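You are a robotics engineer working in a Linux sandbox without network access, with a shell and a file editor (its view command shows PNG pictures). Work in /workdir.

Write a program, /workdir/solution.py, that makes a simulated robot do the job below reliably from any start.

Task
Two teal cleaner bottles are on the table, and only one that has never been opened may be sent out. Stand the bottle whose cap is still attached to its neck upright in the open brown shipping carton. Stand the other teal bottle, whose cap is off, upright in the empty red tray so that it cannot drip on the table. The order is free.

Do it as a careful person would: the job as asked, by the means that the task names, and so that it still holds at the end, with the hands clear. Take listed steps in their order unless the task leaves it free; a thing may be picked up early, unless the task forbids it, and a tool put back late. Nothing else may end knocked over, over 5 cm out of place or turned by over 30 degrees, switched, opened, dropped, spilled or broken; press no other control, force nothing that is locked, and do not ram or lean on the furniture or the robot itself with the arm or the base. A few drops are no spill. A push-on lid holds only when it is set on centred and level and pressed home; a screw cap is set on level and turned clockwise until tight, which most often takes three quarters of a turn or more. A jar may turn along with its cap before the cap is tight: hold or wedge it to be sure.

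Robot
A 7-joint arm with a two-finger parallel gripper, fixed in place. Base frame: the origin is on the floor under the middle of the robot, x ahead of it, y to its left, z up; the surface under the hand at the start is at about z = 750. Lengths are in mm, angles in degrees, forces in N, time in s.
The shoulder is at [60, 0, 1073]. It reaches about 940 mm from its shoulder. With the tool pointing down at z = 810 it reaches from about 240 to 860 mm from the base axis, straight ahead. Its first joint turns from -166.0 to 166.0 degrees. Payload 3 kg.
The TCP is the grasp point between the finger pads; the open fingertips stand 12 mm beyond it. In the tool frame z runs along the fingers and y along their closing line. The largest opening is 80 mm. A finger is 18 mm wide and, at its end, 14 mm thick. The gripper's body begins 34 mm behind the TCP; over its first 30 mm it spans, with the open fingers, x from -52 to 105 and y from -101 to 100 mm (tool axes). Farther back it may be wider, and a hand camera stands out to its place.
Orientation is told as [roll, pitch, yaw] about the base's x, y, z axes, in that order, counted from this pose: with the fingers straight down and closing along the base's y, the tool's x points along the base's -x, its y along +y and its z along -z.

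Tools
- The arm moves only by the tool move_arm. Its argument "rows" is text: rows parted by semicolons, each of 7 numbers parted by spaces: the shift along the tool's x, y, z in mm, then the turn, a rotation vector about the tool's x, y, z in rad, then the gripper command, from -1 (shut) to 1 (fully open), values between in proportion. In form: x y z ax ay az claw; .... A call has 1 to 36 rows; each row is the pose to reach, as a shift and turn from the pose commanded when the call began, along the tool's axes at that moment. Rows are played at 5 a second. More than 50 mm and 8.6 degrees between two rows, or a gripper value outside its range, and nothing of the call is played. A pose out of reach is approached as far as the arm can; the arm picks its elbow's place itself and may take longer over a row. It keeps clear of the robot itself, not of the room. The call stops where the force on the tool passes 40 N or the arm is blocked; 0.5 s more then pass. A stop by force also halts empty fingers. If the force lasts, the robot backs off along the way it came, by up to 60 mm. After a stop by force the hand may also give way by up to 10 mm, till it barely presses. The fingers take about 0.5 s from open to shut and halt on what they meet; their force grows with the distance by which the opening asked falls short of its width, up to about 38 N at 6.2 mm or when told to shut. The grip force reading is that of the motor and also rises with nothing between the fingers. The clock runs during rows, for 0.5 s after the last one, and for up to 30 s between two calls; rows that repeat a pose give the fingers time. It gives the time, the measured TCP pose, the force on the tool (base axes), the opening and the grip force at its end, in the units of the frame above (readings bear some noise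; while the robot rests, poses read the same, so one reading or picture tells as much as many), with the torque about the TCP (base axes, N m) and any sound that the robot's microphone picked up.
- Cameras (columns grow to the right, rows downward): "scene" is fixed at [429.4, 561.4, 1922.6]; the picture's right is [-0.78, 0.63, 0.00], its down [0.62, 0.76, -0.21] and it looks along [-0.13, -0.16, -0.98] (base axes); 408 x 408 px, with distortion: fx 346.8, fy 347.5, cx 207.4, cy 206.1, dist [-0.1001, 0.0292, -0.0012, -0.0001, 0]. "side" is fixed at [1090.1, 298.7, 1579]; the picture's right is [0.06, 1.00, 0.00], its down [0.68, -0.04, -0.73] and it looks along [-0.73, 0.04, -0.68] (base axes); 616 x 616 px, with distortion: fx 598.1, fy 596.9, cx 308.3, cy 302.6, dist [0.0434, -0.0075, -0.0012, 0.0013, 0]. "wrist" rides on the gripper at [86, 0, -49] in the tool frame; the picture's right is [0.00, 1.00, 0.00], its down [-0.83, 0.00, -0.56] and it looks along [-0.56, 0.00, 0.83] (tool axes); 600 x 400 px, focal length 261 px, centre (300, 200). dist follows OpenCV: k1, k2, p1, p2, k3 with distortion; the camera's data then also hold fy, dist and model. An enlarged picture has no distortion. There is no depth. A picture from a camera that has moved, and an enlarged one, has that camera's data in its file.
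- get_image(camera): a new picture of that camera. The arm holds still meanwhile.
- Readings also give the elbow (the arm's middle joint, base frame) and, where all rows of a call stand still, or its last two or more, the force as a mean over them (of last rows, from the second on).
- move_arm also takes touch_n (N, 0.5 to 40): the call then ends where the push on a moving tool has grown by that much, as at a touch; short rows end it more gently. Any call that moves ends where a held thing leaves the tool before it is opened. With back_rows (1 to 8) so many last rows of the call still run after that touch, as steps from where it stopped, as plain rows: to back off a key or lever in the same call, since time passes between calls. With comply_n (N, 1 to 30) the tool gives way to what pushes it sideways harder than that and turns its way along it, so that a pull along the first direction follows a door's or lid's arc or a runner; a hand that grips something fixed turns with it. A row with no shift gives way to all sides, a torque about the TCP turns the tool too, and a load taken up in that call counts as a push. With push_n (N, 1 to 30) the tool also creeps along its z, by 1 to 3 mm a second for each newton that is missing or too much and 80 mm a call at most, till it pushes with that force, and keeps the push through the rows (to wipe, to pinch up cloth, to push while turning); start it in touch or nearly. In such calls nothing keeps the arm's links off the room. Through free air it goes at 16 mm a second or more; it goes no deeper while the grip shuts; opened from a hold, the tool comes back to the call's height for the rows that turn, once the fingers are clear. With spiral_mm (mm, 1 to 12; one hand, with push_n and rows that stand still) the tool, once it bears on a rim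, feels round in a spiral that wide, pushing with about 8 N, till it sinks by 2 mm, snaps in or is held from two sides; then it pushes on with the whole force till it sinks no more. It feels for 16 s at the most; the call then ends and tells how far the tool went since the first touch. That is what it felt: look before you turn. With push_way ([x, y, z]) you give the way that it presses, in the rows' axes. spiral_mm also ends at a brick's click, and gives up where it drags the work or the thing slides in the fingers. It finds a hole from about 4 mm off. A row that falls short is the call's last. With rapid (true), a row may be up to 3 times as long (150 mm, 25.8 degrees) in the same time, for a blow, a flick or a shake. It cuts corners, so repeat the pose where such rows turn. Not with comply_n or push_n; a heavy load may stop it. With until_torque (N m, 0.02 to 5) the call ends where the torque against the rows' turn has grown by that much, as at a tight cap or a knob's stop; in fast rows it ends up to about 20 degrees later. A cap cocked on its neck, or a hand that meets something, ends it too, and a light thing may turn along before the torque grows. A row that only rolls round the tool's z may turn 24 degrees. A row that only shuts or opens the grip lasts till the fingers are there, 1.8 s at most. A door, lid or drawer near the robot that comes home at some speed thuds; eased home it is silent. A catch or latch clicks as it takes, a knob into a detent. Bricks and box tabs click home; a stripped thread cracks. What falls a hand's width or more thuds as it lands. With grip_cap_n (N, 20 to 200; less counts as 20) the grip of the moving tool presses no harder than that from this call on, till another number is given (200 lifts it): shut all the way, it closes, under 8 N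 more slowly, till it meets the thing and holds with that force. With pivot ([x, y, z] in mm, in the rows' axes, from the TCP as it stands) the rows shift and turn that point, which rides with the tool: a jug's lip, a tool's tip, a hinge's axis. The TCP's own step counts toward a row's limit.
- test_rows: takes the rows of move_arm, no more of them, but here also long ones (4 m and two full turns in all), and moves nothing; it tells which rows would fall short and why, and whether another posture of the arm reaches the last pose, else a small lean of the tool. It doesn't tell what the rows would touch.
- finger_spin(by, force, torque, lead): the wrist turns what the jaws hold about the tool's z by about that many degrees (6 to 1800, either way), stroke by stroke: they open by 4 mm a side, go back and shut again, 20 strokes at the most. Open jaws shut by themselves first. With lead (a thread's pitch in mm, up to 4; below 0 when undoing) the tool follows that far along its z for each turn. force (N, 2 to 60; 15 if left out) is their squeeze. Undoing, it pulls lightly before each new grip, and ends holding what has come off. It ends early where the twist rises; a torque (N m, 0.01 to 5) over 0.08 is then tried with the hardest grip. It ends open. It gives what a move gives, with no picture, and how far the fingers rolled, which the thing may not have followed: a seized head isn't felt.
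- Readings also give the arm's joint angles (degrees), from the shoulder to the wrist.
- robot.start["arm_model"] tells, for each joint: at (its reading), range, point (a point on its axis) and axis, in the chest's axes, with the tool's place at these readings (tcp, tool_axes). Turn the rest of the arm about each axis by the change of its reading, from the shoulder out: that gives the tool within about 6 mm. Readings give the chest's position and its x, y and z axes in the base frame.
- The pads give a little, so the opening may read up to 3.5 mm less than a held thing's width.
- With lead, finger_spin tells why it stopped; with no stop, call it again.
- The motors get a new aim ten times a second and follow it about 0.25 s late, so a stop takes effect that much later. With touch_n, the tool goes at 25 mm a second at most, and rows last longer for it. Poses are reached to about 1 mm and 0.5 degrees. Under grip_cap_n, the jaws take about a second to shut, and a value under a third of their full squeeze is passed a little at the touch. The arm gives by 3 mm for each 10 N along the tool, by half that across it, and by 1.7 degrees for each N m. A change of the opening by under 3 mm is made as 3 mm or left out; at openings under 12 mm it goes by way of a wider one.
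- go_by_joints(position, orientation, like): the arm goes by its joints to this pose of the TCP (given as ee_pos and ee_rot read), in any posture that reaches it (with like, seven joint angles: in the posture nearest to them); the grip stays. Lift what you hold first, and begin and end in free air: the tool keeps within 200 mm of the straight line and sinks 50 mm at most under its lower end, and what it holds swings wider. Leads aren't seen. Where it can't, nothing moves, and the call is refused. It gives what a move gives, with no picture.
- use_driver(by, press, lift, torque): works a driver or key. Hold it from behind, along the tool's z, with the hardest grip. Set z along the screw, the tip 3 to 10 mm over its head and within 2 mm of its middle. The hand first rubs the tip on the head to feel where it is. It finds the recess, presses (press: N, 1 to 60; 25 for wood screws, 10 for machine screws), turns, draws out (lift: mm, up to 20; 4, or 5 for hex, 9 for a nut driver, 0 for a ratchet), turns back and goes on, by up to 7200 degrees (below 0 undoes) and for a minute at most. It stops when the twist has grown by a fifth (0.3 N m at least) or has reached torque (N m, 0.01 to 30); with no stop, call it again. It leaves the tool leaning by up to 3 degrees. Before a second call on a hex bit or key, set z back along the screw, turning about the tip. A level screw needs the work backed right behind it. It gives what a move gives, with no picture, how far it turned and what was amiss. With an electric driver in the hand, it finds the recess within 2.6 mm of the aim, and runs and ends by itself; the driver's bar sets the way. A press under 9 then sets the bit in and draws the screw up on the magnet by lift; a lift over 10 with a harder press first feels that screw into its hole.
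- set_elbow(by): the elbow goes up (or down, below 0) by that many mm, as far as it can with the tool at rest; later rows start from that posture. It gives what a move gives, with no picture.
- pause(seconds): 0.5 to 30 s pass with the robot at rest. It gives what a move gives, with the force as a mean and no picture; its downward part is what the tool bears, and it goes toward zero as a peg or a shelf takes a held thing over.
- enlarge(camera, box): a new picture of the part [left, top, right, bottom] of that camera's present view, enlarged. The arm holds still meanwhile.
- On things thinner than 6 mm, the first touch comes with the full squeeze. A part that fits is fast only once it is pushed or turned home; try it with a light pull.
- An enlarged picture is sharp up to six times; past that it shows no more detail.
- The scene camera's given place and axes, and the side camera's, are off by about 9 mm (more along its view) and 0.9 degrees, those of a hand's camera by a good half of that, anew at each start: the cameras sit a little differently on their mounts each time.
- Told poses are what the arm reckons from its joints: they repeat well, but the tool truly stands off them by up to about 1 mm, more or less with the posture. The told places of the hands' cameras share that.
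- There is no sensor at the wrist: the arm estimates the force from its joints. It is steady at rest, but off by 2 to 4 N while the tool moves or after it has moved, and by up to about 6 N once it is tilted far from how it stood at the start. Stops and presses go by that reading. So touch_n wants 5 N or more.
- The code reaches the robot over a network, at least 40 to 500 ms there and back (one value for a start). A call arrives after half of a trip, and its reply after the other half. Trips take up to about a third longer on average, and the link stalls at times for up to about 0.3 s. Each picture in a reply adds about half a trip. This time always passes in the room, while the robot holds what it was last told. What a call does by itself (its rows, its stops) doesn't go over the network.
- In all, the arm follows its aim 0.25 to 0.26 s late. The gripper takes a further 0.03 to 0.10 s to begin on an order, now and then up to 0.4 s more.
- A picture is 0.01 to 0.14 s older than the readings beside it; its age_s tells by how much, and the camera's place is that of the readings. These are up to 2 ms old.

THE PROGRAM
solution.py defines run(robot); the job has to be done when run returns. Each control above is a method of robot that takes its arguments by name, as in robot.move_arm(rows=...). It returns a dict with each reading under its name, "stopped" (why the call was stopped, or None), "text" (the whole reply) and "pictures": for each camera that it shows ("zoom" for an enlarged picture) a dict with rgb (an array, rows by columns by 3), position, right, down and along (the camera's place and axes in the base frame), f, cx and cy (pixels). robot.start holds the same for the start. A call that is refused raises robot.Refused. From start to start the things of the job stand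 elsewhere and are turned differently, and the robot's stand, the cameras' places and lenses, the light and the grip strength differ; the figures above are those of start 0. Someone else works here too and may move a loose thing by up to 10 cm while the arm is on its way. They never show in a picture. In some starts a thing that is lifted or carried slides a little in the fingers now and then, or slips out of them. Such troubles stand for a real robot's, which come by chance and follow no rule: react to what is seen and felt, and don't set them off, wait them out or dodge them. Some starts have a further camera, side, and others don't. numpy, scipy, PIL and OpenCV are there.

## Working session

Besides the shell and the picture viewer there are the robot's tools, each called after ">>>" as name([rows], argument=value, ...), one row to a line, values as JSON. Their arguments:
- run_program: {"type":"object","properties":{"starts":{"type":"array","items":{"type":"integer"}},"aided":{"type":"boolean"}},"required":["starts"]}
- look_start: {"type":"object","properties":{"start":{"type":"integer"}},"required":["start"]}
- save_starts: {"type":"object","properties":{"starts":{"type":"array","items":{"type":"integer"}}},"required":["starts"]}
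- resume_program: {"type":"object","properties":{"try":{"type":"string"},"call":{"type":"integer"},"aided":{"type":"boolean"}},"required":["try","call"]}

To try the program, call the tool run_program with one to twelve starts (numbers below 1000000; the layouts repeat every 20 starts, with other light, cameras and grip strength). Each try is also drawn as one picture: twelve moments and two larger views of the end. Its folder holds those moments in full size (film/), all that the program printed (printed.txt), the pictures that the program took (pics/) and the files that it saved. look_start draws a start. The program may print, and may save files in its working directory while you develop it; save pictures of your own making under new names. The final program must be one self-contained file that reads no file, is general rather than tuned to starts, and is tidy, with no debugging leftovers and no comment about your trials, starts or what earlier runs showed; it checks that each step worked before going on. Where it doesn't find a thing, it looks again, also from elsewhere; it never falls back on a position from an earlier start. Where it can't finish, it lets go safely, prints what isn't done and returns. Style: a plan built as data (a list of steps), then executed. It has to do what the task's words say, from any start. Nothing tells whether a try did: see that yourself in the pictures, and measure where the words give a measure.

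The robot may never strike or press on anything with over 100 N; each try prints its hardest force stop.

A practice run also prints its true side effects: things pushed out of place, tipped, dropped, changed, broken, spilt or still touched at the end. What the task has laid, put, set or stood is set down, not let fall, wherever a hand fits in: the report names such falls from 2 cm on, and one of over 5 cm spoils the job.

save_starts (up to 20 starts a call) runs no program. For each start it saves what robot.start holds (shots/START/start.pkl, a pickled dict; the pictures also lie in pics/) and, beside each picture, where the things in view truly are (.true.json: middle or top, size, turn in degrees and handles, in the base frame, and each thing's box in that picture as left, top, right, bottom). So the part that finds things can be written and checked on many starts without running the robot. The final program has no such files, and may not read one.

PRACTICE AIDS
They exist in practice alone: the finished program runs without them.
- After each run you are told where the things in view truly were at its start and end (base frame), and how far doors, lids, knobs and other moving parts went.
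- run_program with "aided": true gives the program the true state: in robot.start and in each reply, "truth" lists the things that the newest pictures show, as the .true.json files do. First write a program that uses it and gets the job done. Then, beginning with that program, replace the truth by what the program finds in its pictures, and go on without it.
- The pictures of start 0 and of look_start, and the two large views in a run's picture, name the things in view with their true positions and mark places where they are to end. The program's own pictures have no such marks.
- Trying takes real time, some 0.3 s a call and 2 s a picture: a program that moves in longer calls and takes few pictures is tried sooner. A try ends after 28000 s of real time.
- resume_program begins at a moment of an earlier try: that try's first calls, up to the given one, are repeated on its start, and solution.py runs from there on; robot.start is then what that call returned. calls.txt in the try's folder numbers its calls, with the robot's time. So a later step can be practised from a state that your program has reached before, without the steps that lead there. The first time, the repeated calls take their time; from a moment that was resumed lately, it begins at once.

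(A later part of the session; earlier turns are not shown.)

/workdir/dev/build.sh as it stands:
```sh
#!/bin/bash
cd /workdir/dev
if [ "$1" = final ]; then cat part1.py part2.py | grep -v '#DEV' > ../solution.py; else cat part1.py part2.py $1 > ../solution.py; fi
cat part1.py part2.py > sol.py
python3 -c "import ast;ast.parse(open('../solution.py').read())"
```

>>> run_program(starts=[41,42,44,46,48,49], aided=true)

```text
start 41: the program ran to its end; ended at 115 s after 73 calls; force stops 0; side effects: none; picture: runs/060_start41/film.png
truly, at the start (base frame, mm): cleaner bottle middle [558.0, 426.0, 874.0], turned 37.0 degrees; shipping carton top [656.0, 228.0, 752.0], turned -73.0 degrees; cleaner bottle middle [434.0, 605.0, 874.0], turned -33.0 degrees; outgoing post tray top [113.0, 769.0, 752.0], turned -4.0 degrees
truly, at the end (base frame, mm): cleaner bottle middle [691.0, 231.0, 877.0], turned 17.0 degrees; shipping carton top [696.0, 231.0, 752.0], turned -82.0 degrees; cleaner bottle middle [115.0, 766.0, 878.0], turned -6.0 degrees; outgoing post tray top [113.0, 769.0, 752.0], turned -4.0 degrees; lid middle [691.0, 231.0, 992.0], turned 17.0 degrees; shipping carton front flap middle [589.0, 216.0, 890.0], turned to 116.8 degrees (shut 0.0, open 130.0); shipping carton back flap middle [811.0, 248.0, 885.0], turned to 130.0 degrees (shut 0.0, open 130.0); shipping carton middle [696.0, 231.0, 800.0], turned -82.0 degrees
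truly, parts that move: shipping carton front flap turns from 0 (shut) to 130 (open) degrees: 115 at the start, 115 to 116.8 on the way, 116.8 at the end; shipping carton back flap turns from 0 (shut) to 130 (open) degrees: 115 at the start, 115 to 130 on the way, 130 at the end; adding machine zero key slides from 0 (shut) to 3 (open) mm: -0 at the start, -0 to -0 on the way, -0 at the end; adding machine total key slides from 0 (shut) to 3 (open) mm: -0 at the start, -0 to -0 on the way, -0 at the end; adding machine plus key slides from 0 (shut) to 3 (open) mm: -0 at the start, -0 to -0 on the way, -0 at the end; adding machine three key slides from 0 (shut) to 3 (open) mm: -0 at the start, -0 to -0 on the way, -0 at the end; heavy stapler lever turns from 0 (shut) to 32 (open) degrees: -0 at the start, -0 to -0 on the way, -0 at the end; label printer print key slides from 0 (shut) to 3 (open) mm: -0 at the start, -0 to -0 on the way, -0 at the end
FAKE grasp capped bottle [-69.  40.   0.]
grasp: the capped bottle is no longer where it was
FAKE carry brown carton [80.  1.  0.]
FAKE grasp open bottle [-67.  36.   0.]
grasp: the open bottle is no longer where it was
FAKE carry red tray [ 60. -13.   0.]
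Both bottles stand where they belong.

start 42: the program ran to its end; ended at 96 s after 62 calls; force stops 0; side effects: none; picture: runs/060_start42/film.png
truly, at the start (base frame, mm): cleaner bottle middle [491.0, 494.0, 874.0], turned 132.0 degrees; shipping carton top [627.0, 336.0, 752.0], turned 46.0 degrees; cleaner bottle middle [373.0, 607.0, 874.0], turned 20.0 degrees; outgoing post tray top [132.0, 812.0, 752.0], turned 175.0 degrees; lid middle [491.0, 494.0, 989.0], turned 132.0 degrees; shipping carton back flap middle [550.0, 410.0, 891.0], turned to 115.0 degrees (shut 0.0, open 130.0)
truly, at the end (base frame, mm): cleaner bottle middle [628.0, 337.0, 877.0], turned 114.0 degrees; shipping carton top [627.0, 336.0, 752.0], turned 46.0 degrees; cleaner bottle middle [136.0, 809.0, 878.0], turned 42.0 degrees; outgoing post tray top [132.0, 812.0, 752.0], turned 175.0 degrees; lid middle [628.0, 337.0, 992.0], turned 114.0 degrees; shipping carton back flap middle [550.0, 410.0, 891.0], turned to 115.0 degrees (shut 0.0, open 130.0); shipping carton front flap middle [704.0, 262.0, 891.0], turned to 115.0 degrees (shut 0.0, open 130.0); shipping carton middle [627.0, 336.0, 800.0], turned 46.0 degrees
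truly, parts that move: shipping carton back flap turns from 0 (shut) to 130 (open) degrees: 115 at the start, 115 to 115 on the way, 115 at the end; shipping carton front flap turns from 0 (shut) to 130 (open) degrees: 115 at the start, 115 to 115 on the way, 115 at the end; adding machine zero key slides from 0 (shut) to 3 (open) mm: -0 at the start, -0 to -0 on the way, -0 at the end; adding machine total key slides from 0 (shut) to 3 (open) mm: -0 at the start, -0 to -0 on the way, -0 at the end; adding machine one key slides from 0 (shut) to 3 (open) mm: -0 at the start, -0 to -0 on the way, -0 at the end; postal scale tare key slides from 0 (shut) to 3 (open) mm: -0 at the start, -0 to -0 on the way, -0 at the end
FAKE grasp capped bottle [-77.  61.   0.]
grasp: the capped bottle is no longer where it was
FAKE lift red tray [ 45. -85.   0.]
Both bottles stand where they belong.

start 44: the program ran to its end; ended at 161 s after 110 calls; force stops 0; side effects: none; picture: runs/060_start44/film.png
truly, at the start (base frame, mm): cleaner bottle middle [479.0, 416.0, 874.0], turned -13.0 degrees; shipping carton top [684.0, 282.0, 752.0], turned -56.0 degrees; cleaner bottle middle [371.0, 650.0, 874.0], turned 155.0 degrees; outgoing post tray top [188.0, 769.0, 752.0], turned -39.0 degrees; lid middle [479.0, 416.0, 989.0], turned -13.0 degrees; shipping carton front flap middle [595.0, 222.0, 891.0], turned to 115.0 degrees (shut 0.0, open 130.0); shipping carton middle [684.0, 282.0, 800.0], turned -56.0 degrees
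truly, at the end (base frame, mm): cleaner bottle middle [685.0, 283.0, 877.0], turned -34.0 degrees; shipping carton top [684.0, 282.0, 752.0], turned -56.0 degrees; cleaner bottle middle [189.0, 768.0, 878.0], turned 171.0 degrees; outgoing post tray top [188.0, 769.0, 752.0], turned -39.0 degrees; lid middle [685.0, 283.0, 992.0], turned -34.0 degrees; shipping carton front flap middle [595.0, 222.0, 891.0], turned to 115.0 degrees (shut 0.0, open 130.0); shipping carton back flap middle [772.0, 342.0, 891.0], turned to 115.0 degrees (shut 0.0, open 130.0); shipping carton middle [684.0, 282.0, 800.0], turned -56.0 degrees
truly, parts that move: shipping carton front flap turns from 0 (shut) to 130 (open) degrees: 115 at the start, 115 to 115 on the way, 115 at the end; shipping carton back flap turns from 0 (shut) to 130 (open) degrees: 115 at the start, 115 to 115 on the way, 115 at the end; adding machine total key slides from 0 (shut) to 3 (open) mm: -0 at the start, -0 to -0 on the way, -0 at the end; adding machine zero key slides from 0 (shut) to 3 (open) mm: -0 at the start, -0 to -0 on the way, -0 at the end; heavy stapler lever turns from 0 (shut) to 32 (open) degrees: -0 at the start, -0 to -0 on the way, -0 at the end
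FAKE grasp capped bottle [-37.  61.   0.]
grasp: the capped bottle is no longer where it was
FAKE lift brown carton [ -1. -60.   0.]
lift: the brown carton is no longer where it was
FAKE grasp open bottle [ 28. -54.   0.]
grasp: the open bottle is no longer where it was
FAKE lift red tray [ 63. -24.   0.]
FAKE carry red tray [56. 27.  0.]
carry: the red tray is no longer where it was
Both bottles stand where they belong.

start 46: the program ran to its end; ended at 235 s after 135 calls; force stops 0; side effects: none; picture: runs/060_start46/film.png
truly, at the start (base frame, mm): cleaner bottle middle [371.0, 539.0, 874.0], turned -69.0 degrees; shipping carton top [610.0, 196.0, 752.0], turned 3.0 degrees; cleaner bottle middle [216.0, 629.0, 874.0], turned 29.0 degrees; outgoing post tray top [51.0, 764.0, 752.0], turned 60.0 degrees; lid middle [371.0, 539.0, 989.0], turned -69.0 degrees; shipping carton back flap middle [605.0, 303.0, 891.0], turned to 115.0 degrees (shut 0.0, open 130.0); shipping carton front flap middle [616.0, 89.0, 891.0], turned to 115.0 degrees (shut 0.0, open 130.0); shipping carton middle [610.0, 196.0, 800.0], turned 3.0 degrees; paper roll middle [474.0, 622.0, 778.0], turned -135.0 degrees; report middle [629.0, 516.0, 760.0], turned -133.0 degrees; report middle [629.0, 516.0, 753.0], turned -135.0 degrees
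truly, at the end (base frame, mm): cleaner bottle middle [610.0, 198.0, 877.0], turned -110.0 degrees; shipping carton top [610.0, 196.0, 752.0], turned 3.0 degrees; cleaner bottle middle [50.0, 763.0, 878.0], turned 44.0 degrees; outgoing post tray top [51.0, 764.0, 752.0], turned 60.0 degrees; lid middle [610.0, 198.0, 992.0], turned -110.0 degrees; shipping carton back flap middle [606.0, 284.0, 895.0], turned to 89.1 degrees (shut 0.0, open 130.0); shipping carton front flap middle [616.0, 89.0, 891.0], turned to 115.0 degrees (shut 0.0, open 130.0); shipping carton middle [610.0, 196.0, 800.0], turned 3.0 degrees
truly, parts that move: shipping carton back flap turns from 0 (shut) to 130 (open) degrees: 115 at the start, 89.1 to 115 on the way, 89.1 at the end; shipping carton front flap turns from 0 (shut) to 130 (open) degrees: 115 at the start, 115 to 115 on the way, 115 at the end; heavy stapler lever turns from 0 (shut) to 32 (open) degrees: -0 at the start, -0 to -0 on the way, -0 at the end; adding machine zero key slides from 0 (shut) to 3 (open) mm: -0 at the start, -0 to -0 on the way, -0 at the end; adding machine total key slides from 0 (shut) to 3 (open) mm: -0 at the start, -0 to -0 on the way, -0 at the end; postal scale tare key slides from 0 (shut) to 3 (open) mm: -0 at the start, -0 to -0 on the way, -0 at the end; postal scale power key slides from 0 (shut) to 3 (open) mm: -0 at the start, -0 to -0 on the way, -0 at the end
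FAKE grasp capped bottle [ 4. 69.  0.]
grasp: the capped bottle is no longer where it was
FAKE lift brown carton [-34. -72.   0.]
carry: the brown carton is no longer where it was
carry: the brown carton is no longer where it was
FAKE grasp open bottle [-71.  70.   0.]
grasp: the open bottle is no longer where it was
FAKE lift red tray [94. 26.  0.]
FAKE carry red tray [35. 51.  0.]
carry: the arm fell short of its aim
Both bottles stand where they belong.

start 48: the program ran to its end; ended at 205 s after 128 calls; force stops 0; side effects: none; picture: runs/060_start48/film.png
truly, at the start (base frame, mm): cleaner bottle middle [423.0, 443.0, 874.0], turned -38.0 degrees; shipping carton top [582.0, 299.0, 752.0], turned 124.0 degrees; cleaner bottle middle [338.0, 577.0, 874.0], turned 145.0 degrees; outgoing post tray top [112.0, 755.0, 752.0], turned -92.0 degrees; lid middle [423.0, 443.0, 989.0], turned -38.0 degrees; outgoing post tray middle [112.0, 755.0, 775.0], turned 178.0 degrees; lid middle [354.0, 707.0, 762.0], turned -135.0 degrees
truly, at the end (base frame, mm): cleaner bottle middle [602.0, 272.0, 877.0], turned -64.0 degrees; shipping carton top [604.0, 273.0, 752.0], turned 127.0 degrees; cleaner bottle middle [112.0, 752.0, 878.0], turned 167.0 degrees; outgoing post tray top [112.0, 755.0, 752.0], turned -92.0 degrees; lid middle [602.0, 272.0, 992.0], turned -64.0 degrees; shipping carton back flap middle [517.0, 207.0, 889.0], turned to 118.7 degrees (shut 0.0, open 130.0); shipping carton front flap middle [692.0, 339.0, 889.0], turned to 120.3 degrees (shut 0.0, open 130.0); shipping carton middle [604.0, 273.0, 800.0], turned 127.0 degrees
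truly, parts that move: shipping carton back flap turns from 0 (shut) to 130 (open) degrees: 115 at the start, 115 to 118.7 on the way, 118.7 at the end; shipping carton front flap turns from 0 (shut) to 130 (open) degrees: 115 at the start, 115 to 120.3 on the way, 120.3 at the end; adding machine zero key slides from 0 (shut) to 3 (open) mm: -0 at the start, -0 to -0 on the way, -0 at the end; adding machine total key slides from 0 (shut) to 3 (open) mm: -0 at the start, -0 to -0 on the way, -0 at the end; adding machine one key slides from 0 (shut) to 3 (open) mm: -0 at the start, -0 to -0 on the way, -0 at the end; postal scale tare key slides from 0 (shut) to 3 (open) mm: -0 at the start, -0 to -0 on the way, -0 at the end
FAKE grasp capped bottle [ 28. -92.   0.]
grasp: the capped bottle is no longer where it was
FAKE lift brown carton [61. 58.  0.]
lift: the brown carton is no longer where it was
FAKE carry brown carton [  3. -82.   0.]
carry: the brown carton is no longer where it was
FAKE lift red tray [49. 58.  0.]
FAKE carry red tray [ 13. -70.   0.]
carry: the red tray is no longer where it was
Both bottles stand where they belong.

start 49: the program ran to its end; ended at 151 s after 91 calls; force stops 0; side effects: none; picture: runs/060_start49/film.png
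truly, at the start (base frame, mm): cleaner bottle middle [450.0, 437.0, 874.0], turned -167.0 degrees; shipping carton top [559.0, 245.0, 752.0], turned -62.0 degrees; cleaner bottle middle [279.0, 501.0, 874.0], turned 124.0 degrees; outgoing post tray top [27.0, 762.0, 752.0], turned -65.0 degrees; lid middle [450.0, 437.0, 989.0], turned -167.0 degrees; outgoing post tray middle [27.0, 762.0, 775.0], turned -155.0 degrees; lid middle [283.0, 707.0, 762.0], turned -135.0 degrees
truly, at the end (base frame, mm): cleaner bottle middle [555.0, 249.0, 877.0], turned 171.0 degrees; shipping carton top [559.0, 245.0, 752.0], turned -62.0 degrees; cleaner bottle middle [25.0, 762.0, 878.0], turned 150.0 degrees; outgoing post tray top [27.0, 762.0, 752.0], turned -65.0 degrees; lid middle [555.0, 249.0, 992.0], turned 171.0 degrees; shipping carton front flap middle [464.0, 195.0, 891.0], turned to 115.0 degrees (shut 0.0, open 130.0); shipping carton back flap middle [653.0, 294.0, 891.0], turned to 115.0 degrees (shut 0.0, open 130.0); shipping carton middle [559.0, 245.0, 800.0], turned -62.0 degrees
truly, parts that move: shipping carton front flap turns from 0 (shut) to 130 (open) degrees: 115 at the start, 115 to 115 on the way, 115 at the end; shipping carton back flap turns from 0 (shut) to 130 (open) degrees: 115 at the start, 115 to 115 on the way, 115 at the end; adding machine zero key slides from 0 (shut) to 3 (open) mm: -0 at the start, -0 to -0 on the way, -0 at the end; adding machine total key slides from 0 (shut) to 3 (open) mm: -0 at the start, -0 to -0 on the way, -0 at the end; adding machine one key slides from 0 (shut) to 3 (open) mm: -0 at the start, -0 to -0 on the way, -0 at the end; postal scale tare key slides from 0 (shut) to 3 (open) mm: -0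 at the start, -0 to -0 on the way, -0 at the end
FAKE grasp capped bottle [-23. -58.   0.]
grasp: the capped bottle is no longer where it was
FAKE grasp open bottle [-86.  25.   0.]
grasp: the open bottle is no longer where it was
FAKE lift red tray [-72. -45.   0.]
lift: the red tray is no longer where it was
FAKE carry red tray [-40. -73.   0.]
Both bottles stand where they belong.
```

```bash
cd /workdir/runs; sed -n '/FAKE lift brown/,/== let_go/p' 060_start46/log.txt | grep -vE "^(capped|open) bottle" | cut -c1-140 | head -48; echo ======; sed -n '/== lift/,/== set_down/p' 060_start41/log.txt | cut -c1-140 | head -20; echo =====;  sed -n '/FAKE carry brown/,/== grasp/p' 060_start48/log.txt | cut -c1-140 | head -20
```

```text
FAKE lift brown carton [-34. -72.   0.]
   48.5 [371.4, 538.5, 1059.5, -15.0, -0.2] F [-0.6, 0.6, -4.8] w 39.6 11  
held [-2.8  1.2  0.2] 0.6 1.13
brown carton [583. 100.   7.] [0.09 0.22 0.81]
== carry ['capped bottle', 'brown carton']
   53.0 [499.3, 326.6, 1158.0, -14.6, -0.1] F [-0.7, 1.4, -2.9] w 39.6 16  
held [-1.5  1.2  0.4] 0.8 1.22
brown carton [589. 127.   7.] [0.64 0.12 0.85]
brown carton [589. 127.   7.] [0.64 0.12 0.85]
brown carton [584. 102.  92.] [0.69 0.24 0.97]
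!! the brown carton is no longer where it was
   58.8 [371.9, 539.2, 1058.5, -15.0, 0.1] F [-1.2, 0.8, -2.2] w 39.6 17  
   60.3 [372.0, 539.0, 1020.9, -14.9, -0.2] F [-1.0, 1.3, -2.5] w 39.6 4  
   63.8 [372.7, 539.3, 985.5, -14.9, 0.1] F [-0.3, 1.0, -2.3] w 39.6 17 stopped in row 14: the force on the tool changed by as much as was a
   65.5 [372.7, 539.4, 985.5, -14.9, 0.1] F [-0.2, 0.8, 0.0] w 44.5 4  
   66.8 [372.7, 539.4, 985.5, -14.9, 0.1] F [-0.2, 0.8, 0.1] w 79.6 2  
let go [-0.7 -0.7  0.5] 1.01
   69.1 [372.2, 538.8, 1055.6, -14.9, 0.1] F [0.6, 0.0, -0.9] w 79.6 6  
== locate ['capped bottle', 'brown carton']
   70.4 [372.3, 539.0, 1129.8, -14.9, -0.0] F [-0.8, 0.3, -0.2] w 79.6 3  
   73.7 [535.3, 113.8, 1199.5, -15.0, 22.0] F [-0.9, 1.3, -0.7] w 79.6 13  
brown carton [584. 148.   3.] [1.   0.21 0.92]
brown carton [610. 198.   3.] [1.   0.49 0.97]
   76.7 [571.6, 185.8, 1200.0, -15.4, 21.9] F [-0.9, -0.7, -0.3] w 79.6 3  
brown carton [609. 197.   3.] [1.   0.42 0.98]
   79.9 [352.7, 503.8, 1200.0, -15.0, 22.1] F [-0.9, -0.2, -1.4] w 79.6 11  
== grasp ['capped bottle', 'brown carton']
   82.2 [371.2, 539.1, 1050.3, -15.1, -0.1] F [-1.0, 0.9, -1.5] w 79.6 5  
   84.4 [372.4, 538.9, 984.8, -15.0, 0.0] F [-0.1, 0.2, 0.2] w 79.6 6  
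   86.3 [372.3, 538.9, 984.8, -15.0, 0.0] F [-0.3, 0.4, 0.1] w 39.6 4  
== lift ['capped bottle', 'brown carton']
   89.2 [372.6, 538.8, 1059.0, -15.0, 0.0] F [-1.1, 1.4, -3.2] w 39.6 11  
held [-1.9  1.4  0. ] 0.7 1.12
brown carton [612. 195.   5.] [0.23 0.35 0.95]
== carry ['capped bottle', 'brown carton']
   93.2 [428.6, 320.1, 1058.3, -14.8, -0.0] F [-1.8, 2.0, -3.5] w 39.6 13  
held [1.  0.8 0.8] 0.2 1.14
brown carton [609. 195.   3.] [0.35 0.31 0.84]
brown carton [609. 195.   3.] [0.35 0.31 0.84]
brown carton [584. 118.  90.] [0.46 0.27 0.91]
!! the brown carton is no longer where it was
   98.1 [372.4, 539.6, 1059.3, -15.2, -0.1] F [-1.5, -0.5, -3.0] w 39.6 13  
   99.6 [372.8, 538.9, 1019.2, -15.3, 0.0] F [-1.5, 0.8, -2.5] w 39.6 4  
   103.3 [372.9, 540.1, 985.0, -15.3, 0.2] F [-1.3, 1.2, -1.9] w 39.6 17 stopped in row 15: the force on the tool changed by as much as was 
   105.1 [373.2, 539.2, 984.9, -15.3, -0.2] F [-1.2, 1.9, -0.5] w 44.5 4  
   106.3 [373.2, 539.2, 984.9, -15.3, -0.2] F [-1.2, 1.9, -0.6] w 79.6 2  
let go [ 3.  -1.3 -0.2] 1.0
   108.6 [372.5, 538.7, 1054.6, -15.3, 0.2] F [-0.4, 0.3, -1.0] w 79.6 6  
======
== lift ['capped bottle', 'brown carton']
   39.4 [559.7, 424.4, 1059.2, -14.9, -0.1] F [0.0, -1.2, 0.3] w 39.6 11  
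held [ 0.5 -0.6  1. ] 0.7 1.25
brown carton [658. 225. 108.] [0.42 0.65 0.97]
== carry ['capped bottle', 'brown carton']
FAKE carry brown carton [80.  1.  0.]
   44.5 [737.2, 226.6, 1059.6, -15.0, 0.3] F [-0.8, 2.1, -0.3] w 39.6 20  
held [ 2.5 -2.1  0.1] 1.8 1.06
brown carton [713. 232.  97.] [0.55 0.35 0.93]
brown carton [713. 232.  97.] [0.55 0.35 0.93]
   46.8 [713.4, 230.6, 1080.7, -15.0, 0.1] F [-1.8, -1.1, -1.7] w 39.6 6  
held [-2.3  1.2  0.8] 1.1 1.32
brown carton [693. 229.  98.] [0.6  0.62 0.94]
brown carton [693. 229.  98.] [0.6  0.62 0.94]
   48.9 [694.7, 229.1, 1078.2, -14.9, 0.1] F [-0.2, 0.0, -0.2] w 39.6 5  
held [-1.3 -1.8  0. ] 0.5 1.12
brown carton [693. 229.  98.] [0.59 0.63 0.94]
== set_down ['capped bottle', 'brown carton']
== lift ['open bottle', 'red tray']
   87.3 [435.7, 604.9, 1059.5, -15.1, 10.1] F [-0.3, 1.4, -1.8] w 33.3 11  
=====
FAKE carry brown carton [  3. -82.   0.]
   77.7 [584.2, 218.8, 1059.8, -15.0, -0.1] F [-0.3, -1.3, -2.7] w 39.0 18  
held [1.  1.4 1.2] 0.4 0.85
brown carton [583. 215. 118.] [0.45 0.07 0.76]
brown carton [583. 215. 118.] [0.45 0.07 0.76]
brown carton [602. 274. 128.] [0.4  0.56 0.93]
!! the brown carton is no longer where it was
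   83.5 [421.9, 443.5, 1059.7, -15.4, 0.1] F [0.4, -1.0, -3.9] w 39.0 18  
   84.9 [421.2, 443.3, 1020.5, -15.3, -0.1] F [0.9, -0.7, -2.7] w 39.0 4  
   88.7 [421.3, 443.7, 985.2, -15.4, -0.0] F [0.9, -1.9, -1.4] w 39.0 17 stopped in row 15: the force on the tool changed by as much as was 
   90.1 [421.3, 443.7, 985.2, -15.3, -0.0] F [1.0, -1.9, -0.5] w 44.1 4  
   91.4 [421.3, 443.6, 985.2, -15.3, -0.0] F [1.0, -1.8, -0.5] w 80.1 2  
let go [ 1.2 -0.6  0.2] 0.69
   93.5 [421.7, 442.7, 1055.1, -15.3, -0.3] F [0.8, -1.5, -1.9] w 80.1 6  
== locate ['capped bottle', 'brown carton']
   94.8 [420.9, 443.0, 1129.8, -15.3, -0.3] F [0.3, -0.9, 0.1] w 80.1 3  
   97.0 [546.1, 203.1, 1201.3, -15.0, 22.1] F [-0.9, -2.0, -1.1] w 80.1 8  
brown carton [582. 234. 112.] [1.   0.07 0.91]
brown carton [602. 272. 127.] [0.97 0.56 0.98]
   99.7 [566.0, 254.6, 1200.5, -15.2, 22.1] F [0.5, -1.4, 0.0] w 80.1 3  
```

```bash
cd /workdir/dev; ./build.sh
```

```text
(no output)
```

>>> run_program(starts=[53,54,55,56,57,58,59,60,61,62,63,64])

```text
start 53: the program ran to its end; ended at 142 s after 80 calls; force stops 0; side effects: none; picture: runs/061_start53/film.png
truly, at the start (base frame, mm): cleaner bottle middle [620.0, 354.0, 874.0], turned 114.0 degrees; shipping carton top [740.0, 197.0, 752.0], turned 52.0 degrees; cleaner bottle middle [334.0, 660.0, 874.0], turned -147.0 degrees; outgoing post tray top [40.0, 838.0, 752.0], turned 137.0 degrees; shipping carton back flap middle [657.0, 263.0, 891.0], turned to 115.0 degrees (shut 0.0, open 130.0); lid middle [620.0, 354.0, 989.0], turned 114.0 degrees; shipping carton front flap middle [824.0, 131.0, 891.0], turned to 115.0 degrees (shut 0.0, open 130.0); shipping carton middle [740.0, 197.0, 800.0],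 turned 52.0 degrees
truly, at the end (base frame, mm): cleaner bottle middle [737.0, 199.0, 877.0], turned 99.0 degrees; shipping carton top [740.0, 197.0, 752.0], turned 52.0 degrees; cleaner bottle middle [42.0, 835.0, 878.0], turned -123.0 degrees; outgoing post tray top [40.0, 838.0, 752.0], turned 137.0 degrees; lid middle [737.0, 199.0, 992.0], turned 99.0 degrees; shipping carton back flap middle [657.0, 263.0, 891.0], turned to 115.0 degrees (shut 0.0, open 130.0); shipping carton front flap middle [824.0, 131.0, 891.0], turned to 115.0 degrees (shut 0.0, open 130.0); shipping carton middle [740.0, 197.0, 800.0], turned 52.0 degrees
truly, parts that move: shipping carton back flap turns from 0 (shut) to 130 (open) degrees: 115 at the start, 115 to 115 on the way, 115 at the end; shipping carton front flap turns from 0 (shut) to 130 (open) degrees: 115 at the start, 115 to 115 on the way, 115 at the end; adding machine zero key slides from 0 (shut) to 3 (open) mm: -0 at the start, -0 to -0 on the way, -0 at the end; adding machine total key slides from 0 (shut) to 3 (open) mm: -0 at the start, -0 to -0 on the way, -0 at the end; adding machine plus key slides from 0 (shut) to 3 (open) mm: -0 at the start, -0 to -0 on the way, -0 at the end; heavy stapler lever turns from 0 (shut) to 32 (open) degrees: -0 at the start, -0 to -0 on the way, -0 at the end; postal scale tare key slides from 0 (shut) to 3 (open) mm: -0 at the start, -0 to -0 on the way, -0 at the end
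grasp: the capped bottle is no longer where it was
grasp: the capped bottle is no longer where it was
carry: the bottle slipped out of the fingers
Both bottles stand where they belong.

start 54: the program ran to its end; ended at 98 s after 54 calls; force stops 0; side effects: none; picture: runs/061_start54/film.png
truly, at the start (base frame, mm): cleaner bottle middle [356.0, 453.0, 874.0], turned -38.0 degrees; shipping carton top [532.0, 338.0, 752.0], turned 64.0 degrees; cleaner bottle middle [298.0, 636.0, 874.0], turned -158.0 degrees; outgoing post tray top [16.0, 842.0, 752.0], turned 113.0 degrees; lid middle [356.0, 453.0, 989.0], turned -38.0 degrees
truly, at the end (base frame, mm): cleaner bottle middle [534.0, 341.0, 877.0], turned -59.0 degrees; shipping carton top [532.0, 338.0, 752.0], turned 64.0 degrees; cleaner bottle middle [15.0, 848.0, 878.0], turned -135.0 degrees; outgoing post tray top [16.0, 842.0, 752.0], turned 113.0 degrees; lid middle [534.0, 341.0, 992.0], turned -59.0 degrees; shipping carton back flap middle [436.0, 385.0, 891.0], turned to 115.0 degrees (shut 0.0, open 130.0); shipping carton front flap middle [628.0, 291.0, 891.0], turned to 115.0 degrees (shut 0.0, open 130.0); shipping carton middle [532.0, 338.0, 800.0], turned 64.0 degrees
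truly, parts that move: shipping carton back flap turns from 0 (shut) to 130 (open) degrees: 115 at the start, 115 to 115 on the way, 115 at the end; shipping carton front flap turns from 0 (shut) to 130 (open) degrees: 115 at the start, 115 to 115 on the way, 115 at the end; adding machine zero key slides from 0 (shut) to 3 (open) mm: -0 at the start, -0 to -0 on the way, -0 at the end; adding machine total key slides from 0 (shut) to 3 (open) mm: -0 at the start, -0 to -0 on the way, -0 at the end; heavy stapler lever turns from 0 (shut) to 32 (open) degrees: -0 at the start, -0 to -0 on the way, -0 at the end; label printer print key slides from 0 (shut) to 3 (open) mm: -0 at the start, -0 to -0 on the way, -0 at the end; postal scale tare key slides from 0 (shut) to 3 (open) mm: -0 at the start, -0 to -0 on the way, -0 at the end; postal scale power key slides from 0 (shut) to 3 (open) mm: -0 at the start, -0 to -0 on the way, -0 at the end
Both bottles stand where they belong.

start 55: the program ran to its end; ended at 87 s after 54 calls; force stops 0; side effects: none; picture: runs/061_start55/film.png
truly, at the start (base frame, mm): cleaner bottle middle [409.0, 449.0, 874.0], turned 139.0 degrees; shipping carton top [684.0, 272.0, 752.0], turned 103.0 degrees; cleaner bottle middle [344.0, 587.0, 874.0], turned -20.0 degrees; outgoing post tray top [211.0, 751.0, 752.0], turned 138.0 degrees; lid middle [409.0, 449.0, 989.0], turned 139.0 degrees; shipping carton back flap middle [580.0, 249.0, 891.0], turned to 115.0 degrees (shut 0.0, open 130.0); shipping carton middle [684.0, 272.0, 800.0], turned 103.0 degrees
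truly, at the end (base frame, mm): cleaner bottle middle [682.0, 271.0, 877.0], turned 111.0 degrees; shipping carton top [684.0, 272.0, 752.0], turned 103.0 degrees; cleaner bottle middle [211.0, 752.0, 878.0], turned -7.0 degrees; outgoing post tray top [211.0, 751.0, 752.0], turned 138.0 degrees; lid middle [682.0, 271.0, 993.0], turned 111.0 degrees; shipping carton back flap middle [580.0, 249.0, 891.0], turned to 115.0 degrees (shut 0.0, open 130.0); shipping carton front flap middle [788.0, 296.0, 891.0], turned to 115.0 degrees (shut 0.0, open 130.0); shipping carton middle [684.0, 272.0, 800.0], turned 103.0 degrees
truly, parts that move: shipping carton back flap turns from 0 (shut) to 130 (open) degrees: 115 at the start, 115 to 115 on the way, 115 at the end; shipping carton front flap turns from 0 (shut) to 130 (open) degrees: 115 at the start, 115 to 115 on the way, 115 at the end; adding machine zero key slides from 0 (shut) to 3 (open) mm: -0 at the start, -0 to -0 on the way, -0 at the end; adding machine total key slides from 0 (shut) to 3 (open) mm: -0 at the start, -0 to -0 on the way, -0 at the end; adding machine one key slides from 0 (shut) to 3 (open) mm: -0 at the start, -0 to -0 on the way, -0 at the end; postal scale tare key slides from 0 (shut) to 3 (open) mm: -0 at the start, -0 to -0 on the way, -0 at the end
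Both bottles stand where they belong.

start 56: the program ran to its end; ended at 104 s after 54 calls; force stops 0; side effects: none; picture: runs/061_start56/film.png
truly, at the start (base frame, mm): cleaner bottle middle [436.0, 445.0, 874.0], turned 168.0 degrees; shipping carton top [612.0, 261.0, 752.0], turned -65.0 degrees; cleaner bottle middle [258.0, 595.0, 874.0], turned -114.0 degrees; outgoing post tray top [62.0, 834.0, 752.0], turned -23.0 degrees; shipping carton front flap middle [515.0, 216.0, 891.0], turned to 115.0 degrees (shut 0.0, open 130.0); lid middle [436.0, 445.0, 989.0], turned 168.0 degrees; shipping carton middle [612.0, 261.0, 800.0], turned -65.0 degrees; shipping carton back flap middle [708.0, 306.0, 891.0], turned to 115.0 degrees (shut 0.0, open 130.0)
truly, at the end (base frame, mm): cleaner bottle middle [616.0, 263.0, 877.0], turned 143.0 degrees; cleaner bottle middle [66.0, 838.0, 878.0], turned -94.0 degrees; outgoing post tray top [62.0, 834.0, 752.0], turned -23.0 degrees; lid middle [616.0, 263.0, 992.0], turned 143.0 degrees; shipping carton front flap middle [515.0, 216.0, 891.0], turned to 115.0 degrees (shut 0.0, open 130.0); shipping carton back flap middle [708.0, 306.0, 891.0], turned to 115.0 degrees (shut 0.0, open 130.0); shipping carton middle [612.0, 261.0, 800.0], turned -65.0 degrees
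truly, parts that move: shipping carton front flap turns from 0 (shut) to 130 (open) degrees: 115 at the start, 115 to 115 on the way, 115 at the end; shipping carton back flap turns from 0 (shut) to 130 (open) degrees: 115 at the start, 115 to 115 on the way, 115 at the end; adding machine zero key slides from 0 (shut) to 3 (open) mm: -0 at the start, -0 to -0 on the way, -0 at the end; adding machine total key slides from 0 (shut) to 3 (open) mm: -0 at the start, -0 to -0 on the way, -0 at the end; postal scale tare key slides from 0 (shut) to 3 (open) mm: -0 at the start, -0 to -0 on the way, -0 at the end; postal scale power key slides from 0 (shut) to 3 (open) mm: -0 at the start, -0 to -0 on the way, -0 at the end
Both bottles stand where they belong.

start 57: the program ran to its end; ended at 86 s after 54 calls; force stops 0; side effects: none; picture: runs/061_start57/film.png
truly, at the start (base frame, mm): cleaner bottle middle [479.0, 398.0, 874.0], turned 77.0 degrees; shipping carton top [637.0, 223.0, 752.0], turned 36.0 degrees; cleaner bottle middle [341.0, 594.0, 874.0], turned -147.0 degrees; outgoing post tray top [80.0, 834.0, 752.0], turned 157.0 degrees; lid middle [479.0, 398.0, 989.0], turned 77.0 degrees; shipping carton back flap middle [575.0, 309.0, 891.0], turned to 115.0 degrees (shut 0.0, open 130.0); shipping carton front flap middle [699.0, 136.0, 891.0], turned to 115.0 degrees (shut 0.0, open 130.0); shipping carton middle [637.0, 223.0, 800.0], turned 36.0 degrees
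truly, at the end (base frame, mm): cleaner bottle middle [637.0, 225.0, 877.0], turned 55.0 degrees; shipping carton top [637.0, 223.0, 752.0], turned 36.0 degrees; cleaner bottle middle [80.0, 832.0, 878.0], turned -123.0 degrees; outgoing post tray top [80.0, 834.0, 752.0], turned 157.0 degrees; lid middle [637.0, 225.0, 992.0], turned 55.0 degrees; shipping carton back flap middle [575.0, 309.0, 891.0], turned to 115.0 degrees (shut 0.0, open 130.0); shipping carton front flap middle [699.0, 136.0, 891.0], turned to 115.0 degrees (shut 0.0, open 130.0); shipping carton middle [637.0, 223.0, 800.0], turned 36.0 degrees
truly, parts that move: shipping carton back flap turns from 0 (shut) to 130 (open) degrees: 115 at the start, 115 to 115 on the way, 115 at the end; shipping carton front flap turns from 0 (shut) to 130 (open) degrees: 115 at the start, 115 to 115 on the way, 115 at the end; adding machine zero key slides from 0 (shut) to 3 (open) mm: -0 at the start, -0 to -0 on the way, -0 at the end; adding machine total key slides from 0 (shut) to 3 (open) mm: -0 at the start, -0 to -0 on the way, -0 at the end; heavy stapler lever turns from 0 (shut) to 32 (open) degrees: -0 at the start, -0 to -0 on the way, -0 at the end; label printer print key slides from 0 (shut) to 3 (open) mm: -0 at the start, -0 to -0 on the way, -0 at the end; postal scale tare key slides from 0 (shut) to 3 (open) mm: -0 at the start, -0 to -0 on the way, -0 at the end; postal scale power key slides from 0 (shut) to 3 (open) mm: -0 at the start, -0 to -0 on the way, -0 at the end
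Both bottles stand where they belong.

start 58: the program ran to its end; ended at 96 s after 53 calls; force stops 0; side effects: none; picture: runs/061_start58/film.png
truly, at the start (base frame, mm): cleaner bottle middle [416.0, 323.0, 874.0], turned -113.0 degrees; shipping carton top [622.0, 175.0, 752.0], turned 135.0 degrees; cleaner bottle middle [305.0, 463.0, 874.0], turned 158.0 degrees; outgoing post tray top [144.0, 687.0, 752.0], turned -29.0 degrees; lid middle [416.0, 323.0, 989.0], turned -113.0 degrees; lid middle [353.0, 636.0, 762.0], turned -135.0 degrees; shipping carton back flap middle [546.0, 99.0, 891.0], turned to 115.0 degrees (shut 0.0, open 130.0); outgoing post tray middle [144.0, 687.0, 775.0], turned -119.0 degrees; paper roll middle [509.0, 587.0, 778.0], turned -135.0 degrees
truly, at the end (base frame, mm): cleaner bottle middle [623.0, 177.0, 877.0], turned -138.0 degrees; shipping carton top [622.0, 175.0, 752.0], turned 135.0 degrees; cleaner bottle middle [146.0, 688.0, 878.0], turned 178.0 degrees; outgoing post tray top [144.0, 687.0, 752.0], turned -29.0 degrees; lid middle [623.0, 177.0, 992.0], turned -138.0 degrees; shipping carton back flap middle [546.0, 99.0, 891.0], turned to 115.0 degrees (shut 0.0, open 130.0); shipping carton front flap middle [697.0, 250.0, 891.0], turned to 115.0 degrees (shut 0.0, open 130.0); shipping carton middle [622.0, 175.0, 800.0], turned 135.0 degrees
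truly, parts that move: shipping carton back flap turns from 0 (shut) to 130 (open) degrees: 115 at the start, 115 to 115 on the way, 115 at the end; shipping carton front flap turns from 0 (shut) to 130 (open) degrees: 115 at the start, 115 to 115 on the way, 115 at the end; adding machine zero key slides from 0 (shut) to 3 (open) mm: -0 at the start, -0 to -0 on the way, -0 at the end; adding machine total key slides from 0 (shut) to 3 (open) mm: -0 at the start, -0 to -0 on the way, -0 at the end; adding machine one key slides from 0 (shut) to 3 (open) mm: -0 at the start, -0 to -0 on the way, -0 at the end; postal scale tare key slides from 0 (shut) to 3 (open) mm: -0 at the start, -0 to -0 on the way, -0 at the end
Both bottles stand where they belong.

start 59: the program ran to its end; ended at 210 s after 126 calls; force stops 0; side effects: none; picture: runs/061_start59/film.png
truly, at the start (base frame, mm): cleaner bottle middle [374.0, 431.0, 874.0], turned 165.0 degrees; shipping carton top [614.0, 193.0, 752.0], turned -31.0 degrees; cleaner bottle middle [405.0, 542.0, 874.0], turned -51.0 degrees; outgoing post tray top [34.0, 766.0, 752.0], turned -118.0 degrees; lid middle [374.0, 431.0, 989.0], turned 165.0 degrees; shipping carton front flap middle [560.0, 101.0, 891.0], turned to 115.0 degrees (shut 0.0, open 130.0); shipping carton back flap middle [669.0, 285.0, 891.0], turned to 115.0 degrees (shut 0.0, open 130.0); shipping carton middle [614.0, 193.0, 800.0], turned -31.0 degrees; report middle [629.0, 516.0, 760.0], turned -133.0 degrees; paper roll middle [474.0, 622.0, 778.0], turned -135.0 degrees; report middle [629.0, 516.0, 753.0], turned -135.0 degrees
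truly, at the end (base frame, mm): cleaner bottle middle [612.0, 197.0, 877.0], turned 131.0 degrees; shipping carton top [614.0, 193.0, 752.0], turned -31.0 degrees; cleaner bottle middle [34.0, 763.0, 878.0], turned -19.0 degrees; outgoing post tray top [34.0, 766.0, 752.0], turned -118.0 degrees; lid middle [612.0, 197.0, 992.0], turned 131.0 degrees; shipping carton front flap middle [560.0, 101.0, 891.0], turned to 115.0 degrees (shut 0.0, open 130.0); shipping carton back flap middle [669.0, 285.0, 891.0], turned to 115.0 degrees (shut 0.0, open 130.0); shipping carton middle [614.0, 193.0, 800.0], turned -31.0 degrees
truly, parts that move: shipping carton front flap turns from 0 (shut) to 130 (open) degrees: 115 at the start, 115 to 115 on the way, 115 at the end; shipping carton back flap turns from 0 (shut) to 130 (open) degrees: 115 at the start, 115 to 115 on the way, 115 at the end; adding machine zero key slides from 0 (shut) to 3 (open) mm: -0 at the start, -0 to -0 on the way, -0 at the end; adding machine total key slides from 0 (shut) to 3 (open) mm: -0 at the start, -0 to -0 on the way, -0 at the end; heavy stapler lever turns from 0 (shut) to 32 (open) degrees: -0 at the start, -0 to -0 on the way, -0 at the end; postal scale tare key slides from 0 (shut) to 3 (open) mm: -0 at the start, -0 to -0 on the way, -0 at the end; postal scale power key slides from 0 (shut) to 3 (open) mm: -0 at the start, -0 to -0 on the way, -0 at the end
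lift: the bottle slipped out of the fingers
carry: the bottle slipped out of the fingers
lift: the bottle slipped out of the fingers
carry: the bottle slipped out of the fingers
Both bottles stand where they belong.

start 60: the program ran to its end; ended at 157 s after 107 calls; force stops 0; side effects: none; picture: runs/061_start60/film.png
truly, at the start (base frame, mm): cleaner bottle middle [471.0, 427.0, 874.0], turned -37.0 degrees; shipping carton top [620.0, 190.0, 752.0], turned 161.0 degrees; cleaner bottle middle [355.0, 526.0, 874.0], turned 119.0 degrees; outgoing post tray top [89.0, 710.0, 752.0], turned 26.0 degrees; lid middle [471.0, 427.0, 989.0], turned -37.0 degrees; lid middle [318.0, 672.0, 762.0], turned -135.0 degrees; outgoing post tray middle [89.0, 710.0, 775.0], turned -64.0 degrees; paper roll middle [474.0, 622.0, 778.0], turned -135.0 degrees; staple strip middle [417.0, 686.0, 755.0], turned -45.0 degrees
truly, at the end (base frame, mm): cleaner bottle middle [619.0, 189.0, 877.0], turned -66.0 degrees; shipping carton top [620.0, 190.0, 752.0], turned 162.0 degrees; cleaner bottle middle [90.0, 707.0, 878.0], turned 148.0 degrees; outgoing post tray top [89.0, 710.0, 752.0], turned 26.0 degrees; lid middle [619.0, 189.0, 993.0], turned -66.0 degrees; shipping carton back flap middle [586.0, 89.0, 891.0], turned to 115.0 degrees (shut 0.0, open 130.0); shipping carton front flap middle [654.0, 291.0, 891.0], turned to 115.0 degrees (shut 0.0, open 130.0); shipping carton middle [620.0, 190.0, 800.0], turned 162.0 degrees
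truly, parts that move: shipping carton front flap turns from 0 (shut) to 130 (open) degrees: 115 at the start, 115 to 115 on the way, 115 at the end; shipping carton back flap turns from 0 (shut) to 130 (open) degrees: 115 at the start, 115 to 115 on the way, 115 at the end; heavy stapler lever turns from 0 (shut) to 32 (open) degrees: -0 at the start, -0 to -0 on the way, -0 at the end; adding machine zero key slides from 0 (shut) to 3 (open) mm: -0 at the start, -0 to -0 on the way, -0 at the end; adding machine total key slides from 0 (shut) to 3 (open) mm: -0 at the start, -0 to -0 on the way, -0 at the end; postal scale tare key slides from 0 (shut) to 3 (open) mm: -0 at the start, -0 to -0 on the way, -0 at the end
lift: the capped bottle has slid in the fingers
lift: the capped bottle has slid in the fingers
lift: the bottle slipped out of the fingers
Both bottles stand where they belong.

start 61: the program ran to its end; ended at 121 s after 76 calls; force stops 0; side effects: none; picture: runs/061_start61/film.png
truly, at the start (base frame, mm): cleaner bottle middle [558.0, 426.0, 874.0], turned 37.0 degrees; shipping carton top [656.0, 228.0, 752.0], turned -73.0 degrees; cleaner bottle middle [434.0, 605.0, 874.0], turned -33.0 degrees; outgoing post tray top [113.0, 769.0, 752.0], turned -4.0 degrees; shipping carton front flap middle [554.0, 197.0, 891.0], turned to 115.0 degrees (shut 0.0, open 130.0); lid middle [558.0, 426.0, 989.0], turned 37.0 degrees; shipping carton middle [656.0, 228.0, 800.0], turned -73.0 degrees; shipping carton back flap middle [758.0, 259.0, 891.0], turned to 115.0 degrees (shut 0.0, open 130.0)
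truly, at the end (base frame, mm): cleaner bottle middle [658.0, 230.0, 877.0], turned 18.0 degrees; cleaner bottle middle [110.0, 772.0, 878.0], turned -5.0 degrees; outgoing post tray top [113.0, 769.0, 752.0], turned -4.0 degrees; lid middle [658.0, 230.0, 992.0], turned 18.0 degrees; shipping carton front flap middle [554.0, 197.0, 891.0], turned to 115.0 degrees (shut 0.0, open 130.0); shipping carton back flap middle [758.0, 259.0, 891.0], turned to 115.0 degrees (shut 0.0, open 130.0); shipping carton middle [656.0, 228.0, 800.0], turned -73.0 degrees
truly, parts that move: shipping carton front flap turns from 0 (shut) to 130 (open) degrees: 115 at the start, 115 to 115 on the way, 115 at the end; shipping carton back flap turns from 0 (shut) to 130 (open) degrees: 115 at the start, 115 to 115 on the way, 115 at the end; adding machine zero key slides from 0 (shut) to 3 (open) mm: -0 at the start, -0 to -0 on the way, -0 at the end; adding machine total key slides from 0 (shut) to 3 (open) mm: -0 at the start, -0 to -0 on the way, -0 at the end; heavy stapler lever turns from 0 (shut) to 32 (open) degrees: -0 at the start, -0 to -0 on the way, -0 at the end; postal scale tare key slides from 0 (shut) to 3 (open) mm: -0 at the start, -0 to -0 on the way, -0 at the end; postal scale power key slides from 0 (shut) to 3 (open) mm: -0 at the start, -0 to -0 on the way, -0 at the end
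carry: the bottle slipped out of the fingers
Both bottles stand where they belong.

start 62: the program ran to its end; ended at 98 s after 54 calls; force stops 0; side effects: none; picture: runs/061_start62/film.png
truly, at the start (base frame, mm): cleaner bottle middle [491.0, 494.0, 874.0], turned 132.0 degrees; shipping carton top [627.0, 336.0, 752.0], turned 46.0 degrees; cleaner bottle middle [373.0, 607.0, 874.0], turned 20.0 degrees; outgoing post tray top [132.0, 812.0, 752.0], turned 175.0 degrees
truly, at the end (base frame, mm): cleaner bottle middle [630.0, 339.0, 877.0], turned 114.0 degrees; shipping carton top [627.0, 336.0, 752.0], turned 46.0 degrees; cleaner bottle middle [134.0, 816.0, 878.0], turned 42.0 degrees; outgoing post tray top [132.0, 812.0, 752.0], turned 175.0 degrees; lid middle [630.0, 339.0, 992.0], turned 114.0 degrees; shipping carton back flap middle [550.0, 410.0, 891.0], turned to 115.0 degrees (shut 0.0, open 130.0); shipping carton front flap middle [704.0, 262.0, 891.0], turned to 115.0 degrees (shut 0.0, open 130.0); shipping carton middle [627.0, 336.0, 800.0], turned 46.0 degrees
truly, parts that move: shipping carton back flap turns from 0 (shut) to 130 (open) degrees: 115 at the start, 115 to 115 on the way, 115 at the end; shipping carton front flap turns from 0 (shut) to 130 (open) degrees: 115 at the start, 115 to 115 on the way, 115 at the end; adding machine zero key slides from 0 (shut) to 3 (open) mm: -0 at the start, -0 to -0 on the way, -0 at the end; adding machine total key slides from 0 (shut) to 3 (open) mm: -0 at the start, -0 to -0 on the way, -0 at the end; adding machine one key slides from 0 (shut) to 3 (open) mm: -0 at the start, -0 to -0 on the way, -0 at the end; postal scale tare key slides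 from 0 (shut) to 3 (open) mm: -0 at the start, -0 to -0 on the way, -0 at the end
Both bottles stand where they belong.

start 63: the program ran to its end; ended at 116 s after 57 calls; force stops 0; side effects: none; picture: runs/061_start63/film.png
truly, at the start (base frame, mm): cleaner bottle middle [313.0, 414.0, 874.0], turned -33.0 degrees; shipping carton top [600.0, 187.0, 752.0], turned 34.0 degrees; cleaner bottle middle [343.0, 586.0, 874.0], turned -58.0 degrees; outgoing post tray top [80.0, 752.0, 752.0], turned -132.0 degrees; lid middle [313.0, 414.0, 989.0], turned -33.0 degrees; outgoing post tray middle [80.0, 752.0, 775.0], turned 138.0 degrees
truly, at the end (base frame, mm): cleaner bottle middle [601.0, 191.0, 877.0], turned -72.0 degrees; shipping carton top [600.0, 187.0, 752.0], turned 34.0 degrees; cleaner bottle middle [81.0, 753.0, 878.0], turned -34.0 degrees; outgoing post tray top [80.0, 752.0, 752.0], turned -132.0 degrees; lid middle [601.0, 191.0, 992.0], turned -72.0 degrees; shipping carton back flap middle [541.0, 276.0, 891.0], turned to 115.0 degrees (shut 0.0, open 130.0); shipping carton front flap middle [660.0, 99.0, 891.0], turned to 115.0 degrees (shut 0.0, open 130.0); shipping carton middle [600.0, 187.0, 800.0], turned 34.0 degrees
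truly, parts that move: shipping carton back flap turns from 0 (shut) to 130 (open) degrees: 115 at the start, 115 to 115 on the way, 115 at the end; shipping carton front flap turns from 0 (shut) to 130 (open) degrees: 115 at the start, 115 to 115 on the way, 115 at the end; adding machine total key slides from 0 (shut) to 3 (open) mm: -0 at the start, -0 to -0 on the way, -0 at the end; adding machine zero key slides from 0 (shut) to 3 (open) mm: -0 at the start, -0 to -0 on the way, -0 at the end; heavy stapler lever turns from 0 (shut) to 32 (open) degrees: -0 at the start, -0 to -0 on the way, -0 at the end; postal scale tare key slides from 0 (shut) to 3 (open) mm: -0 at the start, -0 to -0 on the way, -0 at the end
Both bottles stand where they belong.

start 64: the program ran to its end; ended at 98 s after 52 calls; force stops 0; side effects: none; picture: runs/061_start64/film.png
truly, at the start (base frame, mm): cleaner bottle middle [479.0, 416.0, 874.0], turned -13.0 degrees; shipping carton top [684.0, 282.0, 752.0], turned -56.0 degrees; cleaner bottle middle [371.0, 650.0, 874.0], turned 155.0 degrees; outgoing post tray top [188.0, 769.0, 752.0], turned -39.0 degrees; lid middle [479.0, 416.0, 989.0], turned -13.0 degrees
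truly, at the end (base frame, mm): cleaner bottle middle [681.0, 284.0, 877.0], turned -33.0 degrees; shipping carton top [684.0, 282.0, 752.0], turned -56.0 degrees; cleaner bottle middle [184.0, 767.0, 878.0], turned 171.0 degrees; outgoing post tray top [188.0, 769.0, 752.0], turned -39.0 degrees; lid middle [681.0, 284.0, 992.0], turned -33.0 degrees; shipping carton front flap middle [595.0, 222.0, 891.0], turned to 115.0 degrees (shut 0.0, open 130.0); shipping carton back flap middle [772.0, 342.0, 891.0], turned to 115.0 degrees (shut 0.0, open 130.0); shipping carton middle [684.0, 282.0, 800.0], turned -56.0 degrees
truly, parts that move: shipping carton front flap turns from 0 (shut) to 130 (open) degrees: 115 at the start, 115 to 115 on the way, 115 at the end; shipping carton back flap turns from 0 (shut) to 130 (open) degrees: 115 at the start, 115 to 115 on the way, 115 at the end; adding machine total key slides from 0 (shut) to 3 (open) mm: -0 at the start, -0 to -0 on the way, -0 at the end; adding machine zero key slides from 0 (shut) to 3 (open) mm: -0 at the start, -0 to -0 on the way, -0 at the end; heavy stapler lever turns from 0 (shut) to 32 (open) degrees: -0 at the start, -0 to -0 on the way, -0 at the end; postal scale tare key slides from 0 (shut) to 3 (open) mm: -0 at the start, -0 to -0 on the way, -0 at the end
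Both bottles stand where they belong.
```

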